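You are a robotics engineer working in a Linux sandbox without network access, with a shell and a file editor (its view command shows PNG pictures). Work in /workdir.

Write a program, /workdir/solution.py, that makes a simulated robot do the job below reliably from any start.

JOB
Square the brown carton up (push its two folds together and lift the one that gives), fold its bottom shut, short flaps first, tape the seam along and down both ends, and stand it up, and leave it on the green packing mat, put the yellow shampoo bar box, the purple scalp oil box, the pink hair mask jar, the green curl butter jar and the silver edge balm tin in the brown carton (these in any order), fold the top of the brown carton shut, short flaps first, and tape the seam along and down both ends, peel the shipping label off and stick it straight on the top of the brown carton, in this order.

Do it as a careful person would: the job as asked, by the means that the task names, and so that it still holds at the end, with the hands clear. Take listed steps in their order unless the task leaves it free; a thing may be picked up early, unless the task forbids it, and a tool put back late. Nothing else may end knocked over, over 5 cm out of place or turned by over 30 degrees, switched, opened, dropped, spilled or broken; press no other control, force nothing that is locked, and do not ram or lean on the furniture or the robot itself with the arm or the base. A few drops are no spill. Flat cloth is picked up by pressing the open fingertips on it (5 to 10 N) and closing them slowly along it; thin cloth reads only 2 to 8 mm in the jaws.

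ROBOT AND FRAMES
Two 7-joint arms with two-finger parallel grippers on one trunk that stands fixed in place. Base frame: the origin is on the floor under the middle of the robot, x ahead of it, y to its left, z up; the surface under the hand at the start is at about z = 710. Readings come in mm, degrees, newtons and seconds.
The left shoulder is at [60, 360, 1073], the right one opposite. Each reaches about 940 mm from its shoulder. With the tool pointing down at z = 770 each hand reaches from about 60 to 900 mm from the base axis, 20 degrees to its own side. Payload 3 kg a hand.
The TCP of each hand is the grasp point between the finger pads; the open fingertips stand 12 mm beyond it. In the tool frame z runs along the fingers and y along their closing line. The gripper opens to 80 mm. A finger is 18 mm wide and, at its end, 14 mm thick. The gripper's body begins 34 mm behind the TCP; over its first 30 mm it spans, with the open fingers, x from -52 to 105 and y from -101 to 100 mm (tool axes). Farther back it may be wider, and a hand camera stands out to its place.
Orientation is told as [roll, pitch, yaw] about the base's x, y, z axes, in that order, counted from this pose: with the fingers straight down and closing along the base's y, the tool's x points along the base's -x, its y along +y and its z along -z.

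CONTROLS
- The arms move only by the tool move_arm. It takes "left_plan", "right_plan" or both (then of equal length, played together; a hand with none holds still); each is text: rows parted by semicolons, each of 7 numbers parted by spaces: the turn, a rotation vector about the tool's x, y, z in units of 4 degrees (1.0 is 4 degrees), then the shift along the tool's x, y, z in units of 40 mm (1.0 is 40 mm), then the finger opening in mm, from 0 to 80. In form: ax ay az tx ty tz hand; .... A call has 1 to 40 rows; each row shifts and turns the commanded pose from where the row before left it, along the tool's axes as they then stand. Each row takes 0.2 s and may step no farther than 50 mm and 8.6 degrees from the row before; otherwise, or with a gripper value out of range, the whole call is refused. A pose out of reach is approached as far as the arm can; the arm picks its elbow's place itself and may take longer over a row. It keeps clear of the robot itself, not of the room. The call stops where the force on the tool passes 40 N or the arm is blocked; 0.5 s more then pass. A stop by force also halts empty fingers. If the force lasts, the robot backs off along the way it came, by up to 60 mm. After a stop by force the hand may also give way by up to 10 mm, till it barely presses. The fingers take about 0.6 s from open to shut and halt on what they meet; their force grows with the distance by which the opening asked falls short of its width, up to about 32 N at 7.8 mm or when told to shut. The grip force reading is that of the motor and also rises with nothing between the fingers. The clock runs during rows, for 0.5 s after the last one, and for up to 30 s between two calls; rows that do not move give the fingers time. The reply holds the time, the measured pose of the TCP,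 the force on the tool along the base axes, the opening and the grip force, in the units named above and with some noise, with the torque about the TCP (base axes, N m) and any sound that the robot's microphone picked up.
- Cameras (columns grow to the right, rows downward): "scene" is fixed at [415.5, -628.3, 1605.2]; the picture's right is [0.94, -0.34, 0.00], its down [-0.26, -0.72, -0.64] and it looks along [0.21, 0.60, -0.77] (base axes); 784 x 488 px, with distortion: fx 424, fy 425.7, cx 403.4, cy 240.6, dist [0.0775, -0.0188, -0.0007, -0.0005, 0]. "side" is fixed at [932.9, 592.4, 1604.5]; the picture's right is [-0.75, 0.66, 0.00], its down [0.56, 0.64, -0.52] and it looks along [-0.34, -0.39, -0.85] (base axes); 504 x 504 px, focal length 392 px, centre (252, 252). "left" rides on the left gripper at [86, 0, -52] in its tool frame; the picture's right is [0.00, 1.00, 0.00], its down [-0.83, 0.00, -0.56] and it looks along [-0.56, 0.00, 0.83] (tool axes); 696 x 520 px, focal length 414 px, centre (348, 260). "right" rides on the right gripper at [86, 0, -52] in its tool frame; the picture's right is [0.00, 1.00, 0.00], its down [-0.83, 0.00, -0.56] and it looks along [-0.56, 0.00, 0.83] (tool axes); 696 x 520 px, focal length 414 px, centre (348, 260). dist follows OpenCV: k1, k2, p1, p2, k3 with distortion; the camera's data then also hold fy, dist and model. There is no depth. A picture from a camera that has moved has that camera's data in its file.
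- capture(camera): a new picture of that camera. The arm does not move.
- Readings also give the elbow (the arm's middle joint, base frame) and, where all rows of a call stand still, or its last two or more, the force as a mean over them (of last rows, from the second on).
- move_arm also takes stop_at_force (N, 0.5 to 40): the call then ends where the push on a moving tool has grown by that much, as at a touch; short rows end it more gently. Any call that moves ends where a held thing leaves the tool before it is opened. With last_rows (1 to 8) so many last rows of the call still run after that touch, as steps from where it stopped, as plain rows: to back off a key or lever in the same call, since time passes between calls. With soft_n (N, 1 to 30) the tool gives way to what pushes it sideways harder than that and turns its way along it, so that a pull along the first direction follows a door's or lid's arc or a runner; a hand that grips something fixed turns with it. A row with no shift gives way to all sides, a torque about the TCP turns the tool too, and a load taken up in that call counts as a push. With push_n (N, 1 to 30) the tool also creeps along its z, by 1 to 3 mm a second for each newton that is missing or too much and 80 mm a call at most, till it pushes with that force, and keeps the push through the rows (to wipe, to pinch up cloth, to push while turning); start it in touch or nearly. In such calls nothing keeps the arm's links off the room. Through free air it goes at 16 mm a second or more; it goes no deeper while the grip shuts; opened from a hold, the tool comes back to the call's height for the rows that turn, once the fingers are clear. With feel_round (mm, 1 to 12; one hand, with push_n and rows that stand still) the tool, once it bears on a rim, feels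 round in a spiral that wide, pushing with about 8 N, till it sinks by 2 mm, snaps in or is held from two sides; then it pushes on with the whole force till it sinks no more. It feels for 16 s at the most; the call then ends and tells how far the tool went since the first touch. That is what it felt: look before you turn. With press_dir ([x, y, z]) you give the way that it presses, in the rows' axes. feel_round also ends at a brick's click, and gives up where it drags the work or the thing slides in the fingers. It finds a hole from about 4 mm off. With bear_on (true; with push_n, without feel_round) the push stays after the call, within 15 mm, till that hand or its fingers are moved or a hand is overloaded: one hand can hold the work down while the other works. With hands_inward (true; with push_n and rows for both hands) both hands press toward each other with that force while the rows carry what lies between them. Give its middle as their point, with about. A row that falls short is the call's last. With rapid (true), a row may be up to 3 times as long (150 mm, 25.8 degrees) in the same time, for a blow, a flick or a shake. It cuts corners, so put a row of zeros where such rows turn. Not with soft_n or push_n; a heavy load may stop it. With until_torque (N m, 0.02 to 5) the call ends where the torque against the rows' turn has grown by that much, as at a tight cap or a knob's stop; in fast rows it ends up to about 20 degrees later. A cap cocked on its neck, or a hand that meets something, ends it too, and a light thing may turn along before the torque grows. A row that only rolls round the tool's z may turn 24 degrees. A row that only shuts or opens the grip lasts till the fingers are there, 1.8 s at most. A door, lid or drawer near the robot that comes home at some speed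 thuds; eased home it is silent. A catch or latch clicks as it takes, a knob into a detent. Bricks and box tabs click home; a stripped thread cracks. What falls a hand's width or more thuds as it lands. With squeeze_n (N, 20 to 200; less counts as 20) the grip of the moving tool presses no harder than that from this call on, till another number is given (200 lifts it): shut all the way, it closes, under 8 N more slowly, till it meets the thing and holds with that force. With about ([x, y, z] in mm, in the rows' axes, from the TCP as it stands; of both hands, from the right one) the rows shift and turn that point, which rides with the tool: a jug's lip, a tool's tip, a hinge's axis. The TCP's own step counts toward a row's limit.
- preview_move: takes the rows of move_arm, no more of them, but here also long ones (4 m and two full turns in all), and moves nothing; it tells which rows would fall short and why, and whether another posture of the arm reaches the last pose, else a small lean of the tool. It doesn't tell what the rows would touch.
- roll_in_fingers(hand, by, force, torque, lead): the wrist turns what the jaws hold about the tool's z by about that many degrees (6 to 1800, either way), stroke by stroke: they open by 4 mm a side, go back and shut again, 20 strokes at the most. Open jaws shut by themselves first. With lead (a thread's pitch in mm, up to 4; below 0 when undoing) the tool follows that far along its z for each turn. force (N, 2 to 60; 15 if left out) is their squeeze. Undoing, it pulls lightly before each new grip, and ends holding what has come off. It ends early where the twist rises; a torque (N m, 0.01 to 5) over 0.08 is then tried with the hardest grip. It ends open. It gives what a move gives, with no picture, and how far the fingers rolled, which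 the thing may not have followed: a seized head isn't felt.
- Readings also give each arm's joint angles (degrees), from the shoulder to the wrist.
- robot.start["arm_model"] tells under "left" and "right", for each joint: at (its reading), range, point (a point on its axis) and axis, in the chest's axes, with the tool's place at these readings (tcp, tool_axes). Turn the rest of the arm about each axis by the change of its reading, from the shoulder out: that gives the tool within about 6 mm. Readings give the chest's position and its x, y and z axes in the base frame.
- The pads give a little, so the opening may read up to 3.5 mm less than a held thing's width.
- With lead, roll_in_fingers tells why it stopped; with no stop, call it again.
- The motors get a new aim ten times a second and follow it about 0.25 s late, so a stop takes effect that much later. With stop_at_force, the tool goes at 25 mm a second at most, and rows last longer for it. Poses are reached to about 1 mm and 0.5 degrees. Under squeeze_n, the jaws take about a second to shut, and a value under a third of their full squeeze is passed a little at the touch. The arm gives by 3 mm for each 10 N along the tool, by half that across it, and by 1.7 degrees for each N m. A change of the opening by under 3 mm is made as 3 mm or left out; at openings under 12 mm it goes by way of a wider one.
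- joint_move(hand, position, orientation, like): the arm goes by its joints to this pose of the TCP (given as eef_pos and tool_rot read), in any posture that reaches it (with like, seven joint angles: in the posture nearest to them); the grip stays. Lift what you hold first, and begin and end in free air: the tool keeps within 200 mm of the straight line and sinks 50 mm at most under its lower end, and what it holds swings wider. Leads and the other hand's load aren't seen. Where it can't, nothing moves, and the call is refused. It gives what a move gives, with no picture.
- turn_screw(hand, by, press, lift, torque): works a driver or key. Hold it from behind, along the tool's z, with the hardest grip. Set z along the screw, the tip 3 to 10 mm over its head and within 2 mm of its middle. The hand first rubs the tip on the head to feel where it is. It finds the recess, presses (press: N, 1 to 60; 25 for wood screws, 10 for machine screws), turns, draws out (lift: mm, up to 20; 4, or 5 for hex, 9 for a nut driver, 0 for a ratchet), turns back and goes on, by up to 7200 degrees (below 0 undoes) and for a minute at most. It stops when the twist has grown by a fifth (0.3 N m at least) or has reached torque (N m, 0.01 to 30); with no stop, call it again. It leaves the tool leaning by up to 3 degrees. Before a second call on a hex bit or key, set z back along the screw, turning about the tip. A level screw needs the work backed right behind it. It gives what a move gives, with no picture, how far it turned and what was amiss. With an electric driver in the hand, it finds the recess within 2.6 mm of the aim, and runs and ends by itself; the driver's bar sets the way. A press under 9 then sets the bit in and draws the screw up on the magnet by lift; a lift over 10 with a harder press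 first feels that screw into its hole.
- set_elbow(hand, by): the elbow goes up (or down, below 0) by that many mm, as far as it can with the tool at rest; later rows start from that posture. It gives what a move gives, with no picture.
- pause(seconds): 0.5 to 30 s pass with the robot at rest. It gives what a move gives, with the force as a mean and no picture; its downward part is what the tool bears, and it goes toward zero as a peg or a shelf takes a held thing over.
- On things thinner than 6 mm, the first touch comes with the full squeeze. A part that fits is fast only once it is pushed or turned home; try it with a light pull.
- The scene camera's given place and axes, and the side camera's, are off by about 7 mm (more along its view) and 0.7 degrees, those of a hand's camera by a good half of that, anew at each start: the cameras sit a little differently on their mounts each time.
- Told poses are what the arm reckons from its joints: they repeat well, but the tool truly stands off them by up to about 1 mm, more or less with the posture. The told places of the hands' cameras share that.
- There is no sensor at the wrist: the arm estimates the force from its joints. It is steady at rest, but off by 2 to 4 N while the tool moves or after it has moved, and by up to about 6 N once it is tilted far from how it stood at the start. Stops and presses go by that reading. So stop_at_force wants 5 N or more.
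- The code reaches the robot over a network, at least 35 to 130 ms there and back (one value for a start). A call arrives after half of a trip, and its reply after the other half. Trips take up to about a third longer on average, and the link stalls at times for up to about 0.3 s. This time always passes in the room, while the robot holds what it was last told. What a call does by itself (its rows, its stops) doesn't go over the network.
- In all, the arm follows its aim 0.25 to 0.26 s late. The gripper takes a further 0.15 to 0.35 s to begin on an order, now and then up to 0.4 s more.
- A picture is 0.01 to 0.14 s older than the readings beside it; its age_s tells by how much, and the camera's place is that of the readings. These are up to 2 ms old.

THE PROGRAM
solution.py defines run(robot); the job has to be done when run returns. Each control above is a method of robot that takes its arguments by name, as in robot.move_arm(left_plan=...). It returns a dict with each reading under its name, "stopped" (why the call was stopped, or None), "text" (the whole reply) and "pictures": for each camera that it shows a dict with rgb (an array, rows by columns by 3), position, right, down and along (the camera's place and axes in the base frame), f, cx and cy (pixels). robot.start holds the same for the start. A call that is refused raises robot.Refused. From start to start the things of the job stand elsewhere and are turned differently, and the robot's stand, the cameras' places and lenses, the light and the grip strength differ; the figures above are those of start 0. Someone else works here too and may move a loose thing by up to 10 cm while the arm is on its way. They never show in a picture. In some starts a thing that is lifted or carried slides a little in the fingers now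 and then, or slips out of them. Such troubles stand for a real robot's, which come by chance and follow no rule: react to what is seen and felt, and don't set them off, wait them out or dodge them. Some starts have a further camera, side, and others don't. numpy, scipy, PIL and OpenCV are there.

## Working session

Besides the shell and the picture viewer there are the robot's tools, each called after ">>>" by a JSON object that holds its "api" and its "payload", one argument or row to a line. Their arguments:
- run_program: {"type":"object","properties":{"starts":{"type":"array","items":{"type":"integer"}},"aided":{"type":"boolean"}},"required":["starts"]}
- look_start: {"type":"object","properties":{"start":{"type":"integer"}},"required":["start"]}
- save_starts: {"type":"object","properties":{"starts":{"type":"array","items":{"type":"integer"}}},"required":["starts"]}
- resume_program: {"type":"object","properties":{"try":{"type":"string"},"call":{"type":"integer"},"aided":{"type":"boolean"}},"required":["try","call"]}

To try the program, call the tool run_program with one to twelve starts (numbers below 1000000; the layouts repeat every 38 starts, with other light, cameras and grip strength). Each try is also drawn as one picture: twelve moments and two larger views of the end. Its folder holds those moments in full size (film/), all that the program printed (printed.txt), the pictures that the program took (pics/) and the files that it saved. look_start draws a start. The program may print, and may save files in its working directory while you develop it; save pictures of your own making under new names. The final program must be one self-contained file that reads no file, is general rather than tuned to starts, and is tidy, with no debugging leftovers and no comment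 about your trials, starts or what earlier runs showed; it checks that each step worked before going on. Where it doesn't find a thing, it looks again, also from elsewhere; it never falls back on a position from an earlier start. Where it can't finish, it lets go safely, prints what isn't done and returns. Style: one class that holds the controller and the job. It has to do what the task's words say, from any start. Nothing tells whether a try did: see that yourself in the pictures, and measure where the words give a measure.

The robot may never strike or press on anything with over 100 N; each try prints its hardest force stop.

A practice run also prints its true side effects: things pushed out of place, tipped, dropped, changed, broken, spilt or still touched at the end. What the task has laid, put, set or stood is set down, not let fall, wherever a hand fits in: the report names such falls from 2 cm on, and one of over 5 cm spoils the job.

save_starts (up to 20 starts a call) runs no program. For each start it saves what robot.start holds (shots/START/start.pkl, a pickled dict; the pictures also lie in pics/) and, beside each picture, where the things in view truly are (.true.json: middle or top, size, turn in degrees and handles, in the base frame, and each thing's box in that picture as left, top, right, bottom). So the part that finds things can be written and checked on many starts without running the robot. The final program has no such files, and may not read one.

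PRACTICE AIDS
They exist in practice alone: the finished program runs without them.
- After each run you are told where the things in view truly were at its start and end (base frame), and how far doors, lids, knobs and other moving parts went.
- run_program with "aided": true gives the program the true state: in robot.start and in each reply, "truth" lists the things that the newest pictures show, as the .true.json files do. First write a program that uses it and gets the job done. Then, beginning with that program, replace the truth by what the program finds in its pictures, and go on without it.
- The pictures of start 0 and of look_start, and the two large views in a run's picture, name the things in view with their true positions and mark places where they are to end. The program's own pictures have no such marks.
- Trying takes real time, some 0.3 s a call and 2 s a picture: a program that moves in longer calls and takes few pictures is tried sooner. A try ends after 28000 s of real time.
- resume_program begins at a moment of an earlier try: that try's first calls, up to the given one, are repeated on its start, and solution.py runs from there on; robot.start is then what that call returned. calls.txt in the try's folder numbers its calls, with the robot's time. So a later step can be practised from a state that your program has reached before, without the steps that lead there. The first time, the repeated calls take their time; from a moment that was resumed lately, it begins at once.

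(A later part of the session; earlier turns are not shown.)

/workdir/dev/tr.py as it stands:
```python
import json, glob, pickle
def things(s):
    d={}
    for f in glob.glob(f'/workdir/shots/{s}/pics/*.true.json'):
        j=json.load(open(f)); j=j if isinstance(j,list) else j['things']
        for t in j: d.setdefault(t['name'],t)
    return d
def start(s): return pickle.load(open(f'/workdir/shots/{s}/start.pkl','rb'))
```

```bash
cd /workdir && cat src/c_job.py
```

```text
class Packer:
    """The arm controller and the packing job. A step that fails raises RuntimeError."""

    def __init__(self, robot):
        self.robot = robot
        self.now = robot.start
        self.aim = {h: self.tool(h) for h in HANDS}
        self.jaws = {h: 80.0 for h in HANDS}
        self.sounds = []
        self.mat = None
        self.carton = None
        self.goods = {}
        self.gun = None
        self.label = None

    # ------------------------------------------------------------------ controller

    def tool(self, hand):
        roll, pitch, yaw = self.now[hand + '_tool_rot']
        return shift(*self.now[hand + '_eef_pos']) @ rz(yaw) @ ry(pitch) @ rx(roll) @ DOWN

    def force(self, hand):
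        return np.array(self.now[hand + '_force'])

    def moment(self, hand):
        return np.array(self.now[hand + '_moment'])

    def opening(self, hand):
        return self.now[hand + '_opening']

    def note(self, reply):
        self.now = reply
        for line in reply['text'].splitlines():
            if line.startswith('heard:'):
                self.sounds += line[6:].replace(',', ' ').split()

    def move(self, left=None, right=None, jaws=None, step=45.0, swing=8.0, rest=0, **options):
        """Take the hands in step through these poses. False if the motion was stopped or fell short."""
        paths = {h: [p] if isinstance(p, np.ndarray) else list(p) for h, p in zip(HANDS, (left, right)) if p is not None}
        self.jaws.update(jaws or {})
        for h in jaws or {}:
            paths.setdefault(h, [self.aim[h]])
        poses = {h: [self.aim[h]] for h in paths}
        for k in range(max(map(len, paths.values()))):
            legs = {h: (poses[h][-1], p[min(k, len(p) - 1)]) for h, p in paths.items()}
            rows = max(max(norm(a[:3, 3] - b[:3, 3]) / step, angle_between(a, b) / swing, 0.5) for a, b in legs.values())
            rows = int(np.ceil(rows))
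            for h, (a, b) in legs.items():
                poses[h] += [blend(a, b, (i + 1) / rows) for i in range(rows)]
        for p in poses.values():
            p += [p[-1]] * rest
            count = len(p) - 1
        for first in range(0, count, 40):
            last = min(first + 40, count)
            plans = {h + '_plan': '; '.join(self.row(p[i], p[i + 1], self.jaws[h]) for i in range(first, last))
                     for h, p in poses.items()}
            self.note(self.robot.move_arm(**plans, **options))
            arrived = True
            for h, p in poses.items():
                gap = norm(self.tool(h)[:3, 3] - p[last][:3, 3])
                lost = self.now['stopped'] or 'short' in self.now['text'] or gap > 4 + 0.6 * norm(self.force(h))
                self.aim[h] = self.tool(h) if lost else p[last]
                arrived = arrived and not lost
            if not arrived:
                return False
        return True

    @staticmethod
    def row(a, b, opening):
        d = inv(a) @ b
        values = np.r_[np.degrees(Rotation.from_matrix(d[:3, :3]).as_rotvec()) / 4, d[:3, 3] / 40, opening]
        return ' '.join('%.6f' % v for v in values)

    def go(self, left=None, right=None, **options):
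        if not self.move(left, right, **options):
            raise RuntimeError('a hand did not get where it was sent (%s)' % (self.now['stopped'] or 'out of reach'))

    def pair(self, pose, values=None, opening=None, **options):
        """Both hands to pose(side), or through pose(side, value) for each value."""
        paths = [pose(s) if values is None else [pose(s, v) for v in values] for s in SIDES]
        self.go(*paths, jaws=None if opening is None else dict.fromkeys(HANDS, opening), **options)

    def wait(self, seconds):
        self.note(self.robot.pause(seconds=seconds))

    def lift(self, height, hands=HANDS):
        """Straight up, until the TCPs are at least this high."""
        low = {h: raised(self.aim[h], height - self.aim[h][2, 3]) for h in hands if self.aim[h][2, 3] < height - 2}
        if low:
            self.move(**low)

    def unwind(self, hand):
        """Bring an elbow that has drifted aside back over the arm."""
        joints = self.now[hand + '_joint angles']
        if max(abs(joints[0]), abs(joints[2])) < 50:
            return
        T = self.aim[hand]
        angles = Rotation.from_matrix((T @ DOWN)[:3, :3]).as_euler('xyz', degrees=True)
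        try:
            self.note(self.robot.joint_move(hand=hand, position=T[:3, 3].tolist(), orientation=angles.tolist(), like=EASY_JOINTS))
            self.aim[hand] = self.tool(hand)
        except self.robot.Refused:
            pass

    @staticmethod
    def parking(side):
        return shift(480, side * 400, 1030) @ edgewise(side)

    def viewpoint(self, side):
        """Beside the carton, with the camera on the line where it meets the mat."""
        x, y = self.carton[:2, 3]
        return shift(min(x - 30, 640), y + side * 235, 1030) @ edgewise(side, 14)

    def step_back(self):
        self.lift(990)
        self.pair(self.viewpoint, opening=80)
        for hand in HANDS:
            self.unwind(hand)

    def spot(self, kind):
        """Where the carton is worked on: on the mat, as near as both arms need it."""
        x, y = self.mat
        if kind == 'flat':
            return on_mat(min(x - 5, max(x - 45, 640), 690), y)
        if kind == 'across':
            return on_mat(min(x - 10, max(x - 60, 650), 680), y - 60, 90)
        return on_mat(min(x - 10, max(x - 33, 640), 690), max(y - 80, min(y, -100)))

    # ------------------------------------------------------------------ erecting

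    def align_flat(self):
        """Drag the flat carton, pressed by both hands, until its folds lie left and right and its bottom faces us."""
        goal = self.spot('flat')
        for _ in range(8):
            self.see_carton('flat')
            error, away = wrap(-yaw_of(self.carton)), norm(self.carton[:2, 3] - goal[:2, 3])
            if abs(error) < 6 and away < 18:
                return
            stroke = error / np.ceil(max(abs(error), 1) / 62)
            start, end = on_mat(*self.carton[:2, 3], -stroke / 2), on_mat(*goal[:2, 3], stroke / 2)

            def press(side, frame, height=9.0):
                return frame @ shift(0, side * 108, height + 12) @ edgewise(side, 4)

            self.pair(lambda s: press(s, start, 60), opening=30)
            self.pair(lambda s: press(s, start, 14), step=20)
            self.pair(lambda s: press(s, start, 6), step=4, rest=2)
            heights = {s: 6 + np.clip((self.force(h)[2] - 14) * 0.3, -4, 4) for s, h in zip(SIDES, HANDS)}
            self.pair(lambda s, t: press(s, blend(start, end, t), heights[s]), np.linspace(0, 1, 7), step=14, swing=4)
            self.pair(lambda s: press(s, end, 60), step=25)
            self.carton = on_mat(*goal[:2, 3], yaw_of(self.carton) + stroke)
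        raise RuntimeError('the flat carton would not come into line')

    def square_up(self):
        """Push the folds together, lift the right one, and lean the tube past square so that it springs back to square."""
        base = self.carton @ shift(0, WIDE, 0)

        def tip(side, y, z, tilt=0.0, up=0.0):
            return base @ shift(0, y, z) @ rx(-side * tilt) @ shift(0, side * 9, 12 - up) @ edgewise(side)

        def folds(side, push, rise=0.0):
            return tip(1, LONG - push, 0.7) if side > 0 else tip(-1, -LONG - 2 * WIDE + push, 2 + rise)

        def creases(side, row):
            angle, rock, push, tilts = row[0], row[1], row[2], row[3:]
            gap = BOARD * sind(min(angle, 90)) - push
            if side > 0:
                return tip(1, LONG * (2 * cosd(rock) - 1) + gap, BOARD + 2 * LONG * sind(rock), tilts[0], 3 + min(rock, 4))
            return tip(-1, -LONG - 2 * WIDE * cosd(angle - rock) - gap, BOARD + 2 * WIDE * sind(angle - rock), tilts[1], 7)

        self.pair(lambda s: raised(folds(s, -8), 35), opening=40)
        self.pair(lambda s: folds(s, -7), step=10)
        self.pair(lambda s: folds(s, 1.5), step=4)
        for push, rise in ((3, 8), (6, 8), (9, 8), (9, 18)):
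            self.pair(lambda s: folds(s, push, rise), step=4)
        self.pair(creases, [(14, 0, 5, 0, 0), (22, 0, 2, 0, 0), (32, 0, 1, 0, 0)], step=6)
        self.pair(creases, [(45, 6, 1, 5, 0), (60, 15, 1, 10, 0), (75, 25, 0, 15, 0), (90, 35, 0, 20, 0)], step=8)
        self.pair(creases, [(100, 40, 0, 24, 0), (110, 45, 0, 28, 0), (120, 50, 0, 32, 0), (130, 55, 0, 36, 10), (134, 57, 0, 38, 14)], step=8)
        self.wait(3)
        self.pair(creases, [(125, 50, -1, 36, 5), (115, 42, -1, 34, 0), (108, 34, -1, 34, 0), (102, 26, -1, 34, 0),
                            (97, 18, -1, 34, 0), (93, 11, -1, 34, 0), (90, 6, -2, 34, 0)], step=9)
        self.go(shift(0, 10, 0) @ self.aim['left'])
        self.go(right=shift(0, -66, -6) @ self.aim['right'], step=8)
        self.go(shift(0, 40, 60) @ self.aim['left'], shift(0, -10, 60) @ self.aim['right'])
        self.carton = base @ shift(0, -12, 0)

    def pinch_flap(self, hand):
        self.go(jaws={hand: 0}, rest=2)
        if not 1.5 < self.opening(hand) < 8:
            raise RuntimeError('the %s hand missed the flap' % hand)

    def set_down(self, hand, depth):
        """Lower what the hand holds until the mat bears it."""
        self.move(**{hand: raised(self.aim[hand], -depth)}, step=4, stop_at_force=5)

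    def stand_bottom_up(self):
        """Take the lying tube by its upper bottom flap and stand it on its top flaps."""
        middle = self.carton @ shift(0, 0, WIDE + BOARD)
        grip = shift(-108, -4, WIDE + BOARD / 2) @ rz(20) @ ry(-90) @ rz(-90) @ DOWN
        goal = self.spot('across')
        self.go(middle @ shift(-50, 0, 80) @ grip, self.parking(-1), jaws={'left': 50})
        self.go([middle @ shift(-50, 0, 0) @ grip, middle @ grip], step=20)
        self.pinch_flap('left')
        path = []
        for angle, height in ((0, 90), (15, 125), (30, 150), (45, 158), (60, 160), (75, 152), (90, 137)):
            frame = blend(middle, goal @ rz(-90), angle / 90)
            frame[2, 3] = MAT + height
            path.append(frame @ ry(angle) @ grip)
        self.go(path, step=20, swing=5)
        self.set_down('left', 18)
        self.go(jaws={'left': 40}, rest=1)
        self.go(raised(self.aim['left'], 80))
        self.carton = goal

    def fold_shorts(self, end):
        """Crease both short flaps as far in as they go, so that they stay down."""
        frame = self.carton @ rz(-90) @ shift(0, 0, CREASE[end] - 4)
        deepest, hold = {'bottom': (158, 4), 'top': (108, 18)}[end]
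        angles = [0, 15, 30, 50, 70, 84, 90] + list(np.linspace(100, deepest, 7 if end == 'bottom' else 2))
        self.pair(lambda s: raised(short_push(frame, s, -12, 14), 90), opening=80)
        self.pair(lambda s: short_push(frame, s, -12, 14), step=25)
        self.pair(lambda s, a: short_push(frame, s, a), angles, step=12)
        self.wait(hold)
        self.pair(lambda s, a: short_push(frame, s, a), angles[-2:1:-1], step=15)
        self.pair(lambda s: raised(short_push(frame, s, 30), 80))

    def pinch_longs(self, end, spread=0.0):
        frame = self.carton @ shift(0, 0, CREASE[end])
        hands = (-1, 1) if abs(yaw_of(self.carton)) > 45 else SIDES
        self.go(*[long_pinch(frame, s, 130, spread) for s in hands], jaws=dict.fromkeys(HANDS, 50))
        self.go(*[long_pinch(frame, s, 62, spread) for s in hands], step=25)
        self.go(jaws=dict.fromkeys(HANDS, 0), rest=1)
        if not all(1.5 < self.opening(h) < 8 for h in HANDS):
            raise RuntimeError('the hands missed the long flaps')
        return hands

    def swivel(self, end, hands, goal, spread=(0.0, 0.0)):
        """Slide the carton, held by both long flaps, to this place on the mat."""
        steps = np.linspace(0, 1, 13)[1:]
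        frames = [blend(self.carton, goal, t) @ shift(0, 0, CREASE[end]) for t in steps]
        self.go(*[[long_pinch(f, s, 62, np.interp(t, [0, 1], spread)) for f, t in zip(frames, steps)] for s in hands])
        self.carton = goal

    def let_go_of_longs(self):
        self.go(jaws=dict.fromkeys(HANDS, 44))
        self.go(*[self.aim[h] @ shift(0, 0, -70) for h in HANDS])

    def turn_lengthwise(self, end):
        spread = 8.0 if end == 'top' else 0.0
        hands = self.pinch_longs(end, spread)
        self.swivel(end, hands, self.spot('along') @ rz(179.9), (spread, 0.0))
        self.let_go_of_longs()
        self.carton = self.spot('along')

    def fold_longs(self, end):
        """Crease the long flaps down onto the short ones. They spring back to a roof."""
        frame = self.carton @ shift(0, 0, CREASE[end])
        angles = [-10, 0, 10, 20, 30, 45, 60, 75, 85, 92, 98]

        def push(side, angle, gap=0.0):
            if end == 'bottom':
                return outer_face(frame, side, WIDE, angle, 52 - angle / 12, 25, gap)
            return outer_face(frame, side, WIDE, angle, 62 - angle / 8, 25, gap, -35)

        def hold(z):
            return frame @ shift(0, 33, z) @ rx(-12) @ shift(0, 0, 12) @ edgewise(1)

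        if end == 'bottom':
            self.pair(lambda s: raised(push(s, -10, 12), 70), opening=80)
            self.pair(lambda s: push(s, -10, 12))
            self.pair(push, angles[:5], step=12)
            if max(norm(self.force(h)) for h in HANDS) > 22:
                raise RuntimeError('the long flaps jam on the short ones')
            self.pair(push, angles[5:], step=12)
        else:
            # Over the goods the short flaps do not stay flat, so one hand holds them until a long flap covers them.
            self.go(hold(110), raised(push(-1, -15, 15), 70), jaws=dict.fromkeys(HANDS, 80))
            self.go(hold(50), push(-1, -15, 15))
            self.go(hold(-11), step=12)
            self.go(right=[push(-1, a) for a in angles], step=12)
            self.go([hold(30), hold(110), raised(push(1, -15, 15), 70), push(1, -15, 15)])
            self.go([push(1, a) for a in angles], step=12)
        self.wait(4)
        self.go(*[[push(s, a) for a in (90, 75, 60, 45)] + [raised(push(s, 40), 60)] for s in SIDES], step=15)

    # ------------------------------------------------------------------ taping

    def take_gun(self):
        self.see_gun()
        grip = self.gun @ GUN_GRIP
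        self.go(right=raised(grip, 70), jaws={'right': 50})
        self.go(right=grip, step=20)
        self.go(jaws={'right': 0}, rest=4)
        if not 19 < self.opening('right') < 25:
            raise RuntimeError('the hand missed the tape gun')

    def put_gun_back(self):
        grip = self.gun @ GUN_GRIP
        self.go(right=[shift(-30, 0, 190) @ grip, raised(grip, 22)], step=25)
        self.move(right=raised(grip, -4), step=5, stop_at_force=5)
        self.go(jaws={'right': 50}, rest=1)
        self.go(right=raised(grip, 120))

    def tape_seam(self, end):
        """Run the gun up the far wall, along the seam and down the near wall, then tip it to cut the tape."""
        seam = self.carton @ shift(0, 0, CREASE[end]) @ rz(180)
        roller = GUN_ROLLER.copy()
        tail = -45

        def gun(u, z, lean=0.0):
            return seam @ shift(u, 0, z) @ GUN_UPRIGHT @ rz(lean) @ shift(*-roller) @ GUN_GRIP

        def roll(*way, step=8, rest=0):
            self.go(right=[gun(*w) for w in way], step=step, swing=3, rest=rest)
            if not 19 < self.opening('right') < 26:
                raise RuntimeError('the tape gun has shifted in the hand')

        def bear_on_wall(u, z, lean, torque):
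            """Bring the roller in from u until its push twists the wrist by this much."""
            roll((u, z, lean), rest=2)
            free, inward = self.moment('right'), -np.sign(u)
            u += inward * 9
            for _ in range(6):
                roll((u, z, lean), step=4, rest=2)
                missing = torque - abs((self.moment('right') - free) @ seam[:3, 1])
                if abs(missing) < 0.1:
                    return u
                u += inward * np.clip(missing / 0.1, -4, 5)
            raise RuntimeError('the roller does not find the wall')

        def press_near(z):
            return seam @ shift(89, 0, z) @ ry(25) @ shift(-9, 0, 12) @ rz(180) @ DOWN

        def press_far(z, aside=0.0):
            return seam @ rz(180) @ shift(35, 20 + aside, z) @ rx(-25) @ shift(0, -9, 12) @ edgewise(1)

        self.take_gun()
        self.go(press_near(80), raised(self.aim['right'], 190), jaws={'left': 36}, step=30)
        self.go(press_near(-7), step=12)
        if self.force('left')[2] < 8:
            raise RuntimeError('the hand missed the long flaps')
        self.go(right=[shift(0, -220, 0) @ gun(-135, 0), gun(-135, tail + 5)], step=25)
        self.sounds.clear()
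        u = bear_on_wall(-126, tail, 0, 0.85)
        seam = seam @ shift(u + 111, 0, 0)
        roll((-111, 17), (-96, 18), rest=2)
        free = self.force('right')[2]
        for _ in range(3):
            roll((-94, 10), step=4, rest=2)
            missing = 9 - (self.force('right')[2] - free)
            roller[0] -= np.clip(missing / 2.2, -5, 5)
            if abs(missing) < 3:
                break
        roll((-60, 9.5), (0, 9.5))
        self.go([press_near(40), shift(0, 200, 60) @ press_near(40), press_far(70, 170)], step=25, jaws={'left': 36})
        roll((30, 9.5, 10), (60, 9.5, 22), (90, 9.5, 35))
        self.go(press_far(40), jaws={'left': 80}, step=30)
        self.go(press_far(-6), step=10)
        roll((104, 9.5, 42), (114, 8, 46), (122, 2, 50))
        u = bear_on_wall(125, -12, 52, 0.7)
        roll((u, tail, 52))
        for lean in (48, 45, 42, 39, 36):
            if 'snap' in self.sounds:
                break
            roll((u, tail, lean))
        roll((u + 18, tail + 2, lean), (165, tail + 15, lean))
        self.go([press_far(60), press_far(120, 200)], [gun(165, 40, lean), shift(0, -200, 0) @ gun(165, 40, lean)], step=25)
        self.put_gun_back()
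        if 'snap' not in self.sounds or self.sounds.count('rip') < 14:
            raise RuntimeError('the tape did not run all the way')

    # ------------------------------------------------------------------ standing it up

    def stand_upright(self):
        """Tip the carton onto the left fingers, take its upper top flap with the right, and turn it over."""
        base = self.carton
        outer, height = WIDE + BOARD, CREASE['bottom'] + BOARD / 2

        def tipped(angle):
            return base @ shift(0, outer - 1.5, 0) @ rx(-angle) @ shift(0, 1.5 - outer, 0)

        def against(angle, point, normal, R):
            body = inv(base) @ tipped(angle)
            return base @ touch(apply(body, point), body[:3, :3] @ normal, R)

        def press(angle, gap):
            return against(angle, [0, outer - 16, height + gap], [0, 0, 1], edgewise(1, 22))

        def push(angle, gap=0.0):
            return against(angle, [0, -outer - gap, 162], [0, -1, 0], edgewise(-1, 45))

        def catch(angle, gap=0.0):
            if angle <= 50:
                return against(angle, [0, outer + gap, height - 22], [0, 1, 0], edgewise(1, 50))
            edge = apply(inv(base) @ tipped(angle), [0, outer, height])
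            return base @ shift(*edge) @ edgewise(1, 50) @ shift(9, 0, 10)

        self.go(press(0, 50), raised(push(0, 40), 100), jaws=dict.fromkeys(HANDS, 80))
        self.go(press(0, 5), push(0, 10), step=25)
        free = self.force('left')[2]
        self.go(press(0, -1.5), push(0, 1), step=4, rest=2)
        gap = -1.5 + np.clip((self.force('left')[2] - free - 5) * 0.3, -3, 3)
        angles = (0, 5, 10, 15, 20)
        self.go([press(a, gap) for a in angles], [push(a, 1 - a / 20) for a in angles], step=6)
        self.go([press(20, 40), shift(0, 130, 0) @ press(20, 40), shift(0, 40, 20) @ catch(41), catch(41)], step=25)
        self.go(right=[push(a) for a in (26, 32, 36, 39)], step=6)
        self.go(right=push(39, 50), step=20)
        self.go([catch(a) for a in (45, 50, 55, 60, 65)], step=6)

        crease = shift(0, -WIDE - BOARD / 2, FLAP)
        grip = crease @ shift(0, 0, -61) @ ry(20) @ rx(180) @ DOWN
        held = tipped(65) @ crease @ rx(-17) @ inv(crease)
        self.go(right=[shift(0, -60, 90) @ held @ grip, held @ grip @ shift(0, 0, -60)], step=25)
        self.go(right=held @ grip, step=15)
        self.pinch_flap('right')
        self.go([shift(0, 60, 15) @ catch(65), shift(0, 110, 200) @ catch(65)], raised(self.aim['right'], 10), step=25)
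        goal = self.spot('across')
        start, end = apply(held, [0, 0, 114]), goal[:3, 3] + [0, 0, 80]
        path = []
        for t in np.linspace(0, 1, 7)[1:]:
            place = start * (1 - t) + end * t + [0, 0, 55 * sind(180 * t)]
            path.append(shift(*place) @ rz(yaw_of(base) * (1 - t) + 90 * t) @ rx(-82 - 98 * t) @ shift(0, 0, -114) @ grip)
        self.go(self.parking(1), path[0], step=30)
        self.go(right=path[1:], step=20, swing=5)
        self.set_down('right', 25)
        self.go(jaws={'right': 40}, rest=1)
        self.go(right=raised(self.aim['right'], 100))
        self.carton = goal

    # ------------------------------------------------------------------ filling

    def open_wide(self):
        """Bend all four top flaps outward, so that the hand gets down to the floor of the carton."""
        hands = self.pinch_longs('top')
        self.swivel('top', hands, self.spot('along') @ rz(179.9))
        frame = self.carton @ shift(0, 0, CREASE['top'])
        self.go(*[[long_pinch(frame, s, 62, a) for a in (12, 24, 35)] for s in hands], step=10, swing=4)
        self.wait(3)
        self.go(*[[long_pinch(frame, s, 62, a) for a in (24, 12)] for s in hands], step=10, swing=4)
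        self.swivel('top', hands, self.spot('across'), (12.0, 3.0))
        self.let_go_of_longs()
        self.see_carton('open')
        frame = self.carton @ rz(-90) @ shift(0, 0, CREASE['top'] - 2)
        angles = [0, 15, 30, 45, 60, 75, 90, 100, 110, 120, 130, 140]
        self.pair(lambda s: raised(inner_face(frame, s, 0, 15), 100), opening=80)
        self.pair(lambda s: inner_face(frame, s, 0, 10), step=25)
        self.pair(lambda s, a: inner_face(frame, s, a), angles, step=12)
        self.wait(3)
        self.pair(lambda s, a: inner_face(frame, s, a), [125, 110, 95, 80, 65], step=15)

    def plan_pick(self, name):
        """The grasp that keeps the left arm best clear of the carton, the other goods and what stands behind the mat."""
        place = self.goods[name]
        length, width, height = GOODS[name]
        boxes = [(self.carton @ shift(0, 0, 90), [LONG + 5, WIDE + 22, 90]),
                 (self.carton @ shift(0, 0, 106), [LONG + FLAP + 4, WIDE + 4, 12]),
                 (shift(self.mat[0] + 200, self.mat[1] - 115, TABLE) @ ry(36) @ shift(100, 0, 160), [100, 215, 170])]
        boxes += [(raised(T, -GOODS[n][2] / 2), np.array(GOODS[n]) / 2 * (1 if 'box' in n else [0.9, 0.9, 1]))
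                  for n, T in self.goods.items() if n != name]
        bearing = np.degrees(np.arctan2(place[1, 3] - SHOULDER[1], place[0, 3] - SHOULDER[0]))
        yaws = np.arange(-360, 361, 180) + yaw_of(place) if length > width else np.arange(-240, 121, 15)
        best, most = None, -np.inf
        for yaw in yaws[(yaws - bearing > -195) & (yaws - bearing < 105)]:
            for lean in (LEAN, 0, 22, 30, -13, -22, -30):
                for tilt in (0, -12, 12, -22, 22):
                    grip = shift(*place[:3, 3]) @ rz(yaw) @ ry(lean) @ rx(tilt) @ DOWN
                    balls = arm_spheres(grip)
                    if balls is None or arm_spheres(self.over(grip)) is None:
                        continue
                    room = min([clearance(balls, *box) for box in boxes] + [(balls[:, 2] - balls[:, 3]).min() - TABLE + 12])
                    score = min(room, 20) + min(room - 8, 0) - 0.35 * abs(lean - LEAN) - 0.6 * abs(tilt) - 0.02 * abs(yaw)
                    if score > most:
                        best, most = (grip, yaw), score
        if best is None:
            raise RuntimeError('the %s is out of reach' % name)
        return best

    @staticmethod
    def over(grip):
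        """A pose well above a grasp, drawn in toward the shoulder where the arm is stretched."""
        away = grip[:2, 3] - SHOULDER[:2]
        return shift(*(-away / norm(away) * np.clip(norm(away) - 760, 0, 60)), 200) @ grip

    def carry_pose(self, yaw):
        return shift(min(self.carton[0, 3] - 40, 600), self.carton[1, 3] + 290, 985) @ rz(yaw) @ DOWN

    def load(self, name):
        width = GOODS[name][1]
        self.see_good(name)
        grip, yaw = self.plan_pick(name)
        self.go([self.carry_pose(yaw / 2), self.over(grip), raised(grip, 45)], jaws={'left': 80})
        self.go(grip, step=15)
        self.go(jaws={'left': 0}, rest=1)
        if abs(self.opening('left') - width + 1.5) > 5:
            raise RuntimeError('the hand missed the %s' % name)
        del self.goods[name]
        along, tilt, lowest = SLOTS[name]

        def slot(z):
            return self.carton @ rz(-90) @ shift(7, along, z - MAT) @ rx(tilt) @ ry(LEAN) @ DOWN

        self.go([raised(grip, 45), self.over(grip), self.carry_pose(yaw / 2), slot(970), slot(860)])
        self.go(slot(lowest + 35), step=15)
        self.move(slot(lowest), step=5, stop_at_force=6)
        self.go(jaws={'left': width + 8}, rest=1)
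        self.go([slot(830), slot(970)], step=25)

    def fill(self):
        for name in SLOTS:
            self.see_carton('wide')
            self.load(name)

    def raise_shorts(self):
        """Get under the short flaps, which lie flat outside, and bring them upright."""
        frame = self.carton @ rz(-90) @ shift(0, 0, CREASE['top'] - 4)

        def under(side, angle, gap=0.0, out=0.0, up=0.0):
            return outer_face(frame @ shift(0, side * out, up), side, LONG, angle, 60, np.interp(angle, [-60, 20], [45, 25]), gap)

        self.pair(lambda s: under(s, -92, 4, 32, 150), opening=80)
        self.pair(lambda s, out: under(s, -92, 4, out), [32, 0], step=25)
        self.pair(under, [-80, -65, -50, -35, -15, 0, 15, 30, 45], step=10)
        self.wait(3)
        self.pair(lambda s, v: under(s, *v), [(25,), (5,), (-15, 10), (-15, 10, 20, 90)], step=20)

    # ------------------------------------------------------------------ label

    def stick_label(self):
        """Peel the label by its overhanging end, lay it along the right half of the top, and press it on."""
        def lower_tip(frame, x, z, opening=0.0, tilt=55.0):
            return frame @ shift(x, 0, z) @ ry(tilt - 90) @ shift(opening / 2, 0, 12) @ edgewise(1)

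        self.see_label()
        feed = self.label
        top = self.carton @ shift(-3, -33, CREASE['top'] + 2)
        self.go(self.parking(1), lower_tip(feed, -68, 100, 40), jaws={'right': 40})
        self.go(right=lower_tip(feed, -68, 20, 40), step=25)
        self.go(right=[lower_tip(feed, x, z, 40) for x, z in ((-68, -16), (-47, -16), (-43, 4), (-35, 23))], step=8)
        for opening in (20, 0):
            self.go(right=lower_tip(feed, -35, 23, opening), jaws={'right': opening}, step=4, rest=1)
        self.go(right=[lower_tip(feed, x, z) for x, z in ((-20, 50), (0, 80), (0, 170))], step=10)
        self.go(right=[lower_tip(top, -5, 150, 0, 50), lower_tip(top, -2, 100, 0, 45)], step=25)
        self.go(right=[lower_tip(top, x, z, 0, 45) for x, z in ((-2, 84), (-22, 60), (-33, 36), (-37, 20))], step=5)
        self.go(right=lower_tip(top, -37, 20, 16, 45), jaws={'right': 16}, step=4, rest=2)
        self.go(right=[lower_tip(top, x, z, 16, 45) for x, z in ((-60, 19), (-85, 22), (-85, 70))], step=6)

        def dab(x, z):
            return top @ shift(x + 3, 0, z + 12) @ DOWN

        self.go(right=dab(38, 50), jaws={'right': 24})
        for x in (38, 0, -38):
            self.go(right=dab(x, 8), step=25)
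            self.go(right=dab(x, -3.5), step=4, rest=2)
            self.go(right=dab(x, 10), step=10)

    # ------------------------------------------------------------------ the job

    def steps(self):
        look = self.see_carton
        return [('find the things', self.survey),
                ('square the carton up', self.align_flat, self.square_up, lambda: look('lying'), self.stand_bottom_up),
                ('fold the bottom', lambda: look('tube'), lambda: self.fold_shorts('bottom'), lambda: look('tube'),
                 lambda: self.turn_lengthwise('bottom'), lambda: look('tube'), lambda: self.fold_longs('bottom')),
                ('tape the bottom', lambda: look('bottom roof'), lambda: self.tape_seam('bottom')),
                ('stand the carton up', lambda: look('bottom shut'), self.stand_upright),
                ('put the goods in', lambda: look('open'), self.open_wide, self.fill),
                ('fold the top', lambda: look('wide'), self.raise_shorts, lambda: look('open'), lambda: self.fold_shorts('top'),
                 lambda: look('open'), lambda: self.turn_lengthwise('top'), lambda: look('open'), lambda: self.fold_longs('top')),
                ('tape the top', lambda: look('top roof'), lambda: self.tape_seam('top')),
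                ('stick the label on', lambda: look('top shut'), self.stick_label, lambda: look('top shut'))]

    def run(self):
        for name, *parts in self.steps():
            for part in parts:
                part()
```

```bash
cd /workdir && cat src/z_dev.py && nproc && free -g
```

```text
import pickle, sys, traceback
NAMES = {'silver tin': 'silver edge balm tin', 'yellow box': 'yellow shampoo bar box', 'pink jar': 'pink hair mask jar', 'purple box': 'purple scalp oil box', 'green jar': 'green curl butter jar'}
def r1(v, n=0): return str(np.round(np.asarray(v, float), n).tolist() if n else np.round(np.asarray(v, float)).astype(int).tolist()).replace(' ', '')
class Aided(Packer):
    count = 0
    def __init__(s, robot):
        super().__init__(robot); s.logf = open('log.txt', 'w'); s.known = {}; s.fresh = {}; s.learn()
    def log(s, *a): print(*a, file=s.logf, flush=True)
    def learn(s):
        s.fresh = {t['name']: t for t in s.now.get('truth') or []}; s.known.update(s.fresh)
    def state(s):
        d = s.fresh; c = d.get('brown carton'); g = d.get('red tape gun')
        o = ['C%s y%.0f t%.0f' % (r1(c['centre']), c['yaw'], c['tilt'])] if c else []
        o += sorted(''.join(w[0] for w in n.split()[2:]) + '=%.0f' % t['now'] for n, t in d.items() if 'now' in t and abs(t['now']) > 1.5 and n[13:] not in ('back wall',))
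        if g and g['centre'][2] > 741: o.append('G%s t%.0f' % (r1(g['centre']), g['tilt']))
        return ' '.join(o)
    def note(s, reply):
        super().note(reply); s.learn()
        f = sys._getframe(1); names = []
        while f and len(names) < 6:
            if f.f_code.co_name not in ('move', 'go', 'pair', 'roll', '<lambda>', 'wait', 'note', 'lift'): names.append('%s:%d' % (f.f_code.co_name, f.f_lineno))
            f = f.f_back
        extra = [l for l in reply['text'].split('\n') if not l.startswith(('left_', 'right_', 'time', 'chest', 'left joints', 'right joints', 'stops so', 'pict', 'truth'))]
        s.log('%5.0f %-18s' % (reply['time_s'], names[0]), ' | '.join('%s F%s M%s o%.1f' % (r1(reply[h + '_eef_pos']), r1(s.force(h)), r1(s.moment(h)[1], 2), s.opening(h)) for h in HANDS), s.state(), ' '.join(extra)[:200])
        if reply['stopped'] and 'as much as was asked' not in reply['text'] or 'short' in reply['text']:
            s.log('      q', r1(reply['left_joint angles']), r1(reply['right_joint angles']))
    def shot(s, cam, tag):
        s.now = r = s.robot.capture(camera=cam); s.learn(); p = r['pictures'][cam]
        s.count += 1; name = '%03d_%s_%s' % (s.count, tag.replace(' ', '-'), cam)
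        cv2.imwrite(name + '.png', np.asarray(p['rgb'])[:, :, ::-1])
        pickle.dump({'pic': {k: p[k] for k in p if k != 'rgb'}, 'truth': r.get('truth'), 'tool': {h: s.tool(h) for h in HANDS}, 'guess': s.carton, 'opening': {h: s.opening(h) for h in HANDS}}, open(name + '.pkl', 'wb'))
        return p
    def survey(s):
        view = lambda y: shift(440, y, 1090) @ ry(12) @ DOWN
        s.go(view(430), view(-370)); s.shot('left', 'survey'); s.shot('right', 'survey')
        s.go(view(130)); s.shot('left', 'survey')
        s.go(view(430), view(-30)); s.shot('right', 'survey')
        s.mat = np.array(s.known['green packing mat']['top'][:2])
        s.carton = s.true_carton('flat', s.known)
    def true_carton(s, state, d):
        g = lambda n: np.array(d['brown carton' + n]['centre'][:2]) if 'brown carton' + n in d else None
        f, b, l, r = g(''), g(' back wall'), g(' left wall'), g(' right wall')
        if state == 'flat':
            c = d.get('brown carton')
            if c: return on_mat(*(f + rz(c['yaw'])[:2, 0] * 75), c['yaw'] + 90)
            ax = d['brown carton back wall']['axis']; yaw = np.degrees(np.arctan2(-ax[1], -ax[0]))
            return on_mat(*(b + rz(yaw)[:2, 1] * 75), yaw)
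        c = d['brown carton']
        if state == 'lying': return on_mat(*((f + b) / 2 if b is not None else f), c['yaw'] + 90)
        n = rz(c['yaw'])[:2, 1]; other = [p for p in (b, l, r) if p is not None][0]
        mid = (f + b) / 2 if b is not None else (l + r) / 2 if l is not None and r is not None else f + n * np.sign((other - f) @ n) * 76.75
        like = 90 if abs(wrap(yaw_of(s.carton), 180)) > 45 else 0
        return on_mat(*mid, like + wrap(c['yaw'] - like, 180))
    def see_carton(s, state):
        s.step_back(); d = {}
        for h in HANDS: s.shot(h, state); d.update(s.fresh)
        if 'brown carton' not in d: s.shot('side', state); d.update(s.fresh)
        old = s.carton; s.carton = s.true_carton(state, d); s.fresh = d
        s.log('LOOK', state, r1(s.carton[:2, 3]), '%.1f' % yaw_of(s.carton), 'off', r1((s.carton - old)[:2, 3]), '%.0f' % wrap(yaw_of(s.carton) - yaw_of(old)), s.state())
    def see_gun(s):
        x, y = s.known['red tape gun']['centre'][:2]
        s.go(right=shift(x - 70, y, 985) @ ry(16) @ DOWN); s.shot('right', 'gun')
        t = s.known['red tape gun']; s.gun = shift(*t['centre'][:2], 739) @ rz(t['yaw'])
    def see_label(s):
        x, y = s.known['shipping label']['centre'][:2]
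        s.go(right=shift(x - 10, y, 960) @ ry(16) @ DOWN); s.shot('right', 'label')
        t = s.known['shipping label']; s.label = shift(*t['centre'][:2], 785) @ rz(t['yaw'] + 90)
    def see_good(s, name):
        x, y = s.known[NAMES[name]]['centre'][:2]
        s.go(shift(min(x - 10, 730), y, 990) @ ry(16) @ DOWN); s.shot('left', name)
        todo = list(SLOTS)[list(SLOTS).index(name):]
        s.goods = {n: shift(*s.known[NAMES[n]]['centre'][:2], TABLE + GOODS[n][2]) @ rz(s.known[NAMES[n]]['yaw']) for n in todo}
    def load(s, name):
        super().load(name)
        s.go(s.carton @ rz(-90) @ shift(0, 0, 270) @ ry(20) @ DOWN); s.shot('left', 'inside')
        s.log('IN', [(n, r1(apply(inv(s.carton), s.fresh[N]['centre'])), s.fresh[N]['tilt']) for n, N in NAMES.items() if N in s.fresh and n not in s.goods])
def run(robot):
    b = Aided(robot)
    try: b.run(); print('DONE')
    except RuntimeError as e:
        print('FAILED', e, [(f.name, f.lineno) for f in traceback.extract_tb(e.__traceback__)[2:5] if f.name != '<lambda>']); b.log('FAILED', e)
        for c in ('scene', 'side'): b.shot(c, 'failed')
2
               total        used        free      shared  buff/cache   available
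Mem:               3           0           3           0           0           3
Swap:              0           0           0
```

```bash
cd /workdir && cat src/a_geo.py src/c_job.py src/z_dev.py > solution.py && python -c "import solution" && cat > /tmp/lay.py <<'E'
import sys; sys.path.insert(0,'dev')
from tr import *
for s in range(38):
    t=things(s)
    g=lambda n,k='centre': t[n].get(k) if n in t else None
    c=t.get('brown carton')
    print(s, 'mat',g('green packing mat','top')[:2] if 'green packing mat' in t else None,'carton',c and (c['centre'][:2],c['yaw']), 'lab',g('shipping label') and g('shipping label')[:2])
E
python /tmp/lay.py
```

```text
0 mat [660.0, 55.0] carton ([675.0, 123.0], -85.0) lab [706.0, -417.0]
1 mat [760.0, 155.0] carton ([697.0, 243.0], -147.0) lab [651.0, -298.0]
2 mat [610.0, 105.0] carton ([637.0, 166.0], -97.0) lab [611.0, -358.0]
3 mat [610.0, 105.0] carton ([625.0, 136.0], -84.0) lab [552.0, -367.0]
4 mat [610.0, -45.0] carton ([503.0, -34.0], -174.0) lab [511.0, -519.0]
5 mat [660.0, 55.0] carton None lab [718.0, -403.0]
6 mat [610.0, 5.0] carton ([487.0, -74.0], 135.0) lab [503.0, -446.0]
7 mat [710.0, 105.0] carton None lab [662.0, -341.0]
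8 mat [610.0, 155.0] carton ([483.0, 209.0], -114.0) lab [507.0, -291.0]
9 mat [660.0, 105.0] carton ([685.0, 154.0], -89.0) lab [618.0, -364.0]
10 mat [610.0, 5.0] carton ([598.0, 20.0], -108.0) lab [662.0, -464.0]
11 mat [710.0, 155.0] carton ([722.0, 176.0], -116.0) lab [641.0, -317.0]
12 mat [610.0, 5.0] carton None lab [594.0, -446.0]
13 mat [610.0, 105.0] carton ([595.0, 131.0], -77.0) lab [590.0, -347.0]
14 mat [660.0, 55.0] carton ([653.0, 0.0], 162.0) lab [658.0, -404.0]
15 mat [610.0, 55.0] carton ([613.0, 102.0], -161.0) lab [634.0, -396.0]
16 mat [660.0, 55.0] carton ([637.0, 128.0], -90.0) lab [526.0, -409.0]
17 mat [610.0, 5.0] carton ([602.0, -33.0], -149.0) lab [501.0, -436.0]
18 mat [660.0, 55.0] carton ([674.0, 55.0], 152.0) lab [735.0, -401.0]
19 mat [610.0, 5.0] carton ([507.0, -6.0], 167.0) lab [624.0, -432.0]
20 mat [710.0, 105.0] carton None lab [561.0, -364.0]
21 mat [610.0, -45.0] carton None lab [622.0, -507.0]
22 mat [610.0, 5.0] carton ([641.0, 58.0], -90.0) lab [545.0, -449.0]
23 mat [660.0, 155.0] carton ([672.0, 181.0], -110.0) lab [574.0, -307.0]
24 mat [610.0, 5.0] carton ([646.0, 50.0], -93.0) lab [565.0, -456.0]
25 mat [610.0, 5.0] carton ([577.0, 69.0], -94.0) lab [607.0, -440.0]
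26 mat [660.0, 105.0] carton ([633.0, 120.0], -78.0) lab [575.0, -348.0]
27 mat [660.0, 155.0] carton ([644.0, 168.0], -92.0) lab [592.0, -295.0]
28 mat [660.0, 55.0] carton ([624.0, 121.0], -99.0) lab [479.0, -404.0]
29 mat [660.0, 5.0] carton ([641.0, 48.0], -82.0) lab [612.0, -440.0]
30 mat [610.0, -45.0] carton None lab [465.0, -497.0]
31 mat [660.0, 55.0] carton ([652.0, 71.0], -171.0) lab [692.0, -395.0]
32 mat [610.0, 5.0] carton ([606.0, 19.0], -91.0) lab [669.0, -474.0]
33 mat [610.0, 55.0] carton ([477.0, 107.0], -6.0) lab [491.0, -393.0]
34 mat [610.0, 55.0] carton ([643.0, 117.0], -89.0) lab [476.0, -404.0]
35 mat [610.0, 5.0] carton ([482.0, -65.0], 170.0) lab [693.0, -454.0]
36 mat [610.0, 105.0] carton ([546.0, 133.0], -87.0) lab [635.0, -351.0]
37 mat [660.0, 5.0] carton ([584.0, -130.0], -162.0) lab [671.0, -444.0]
```

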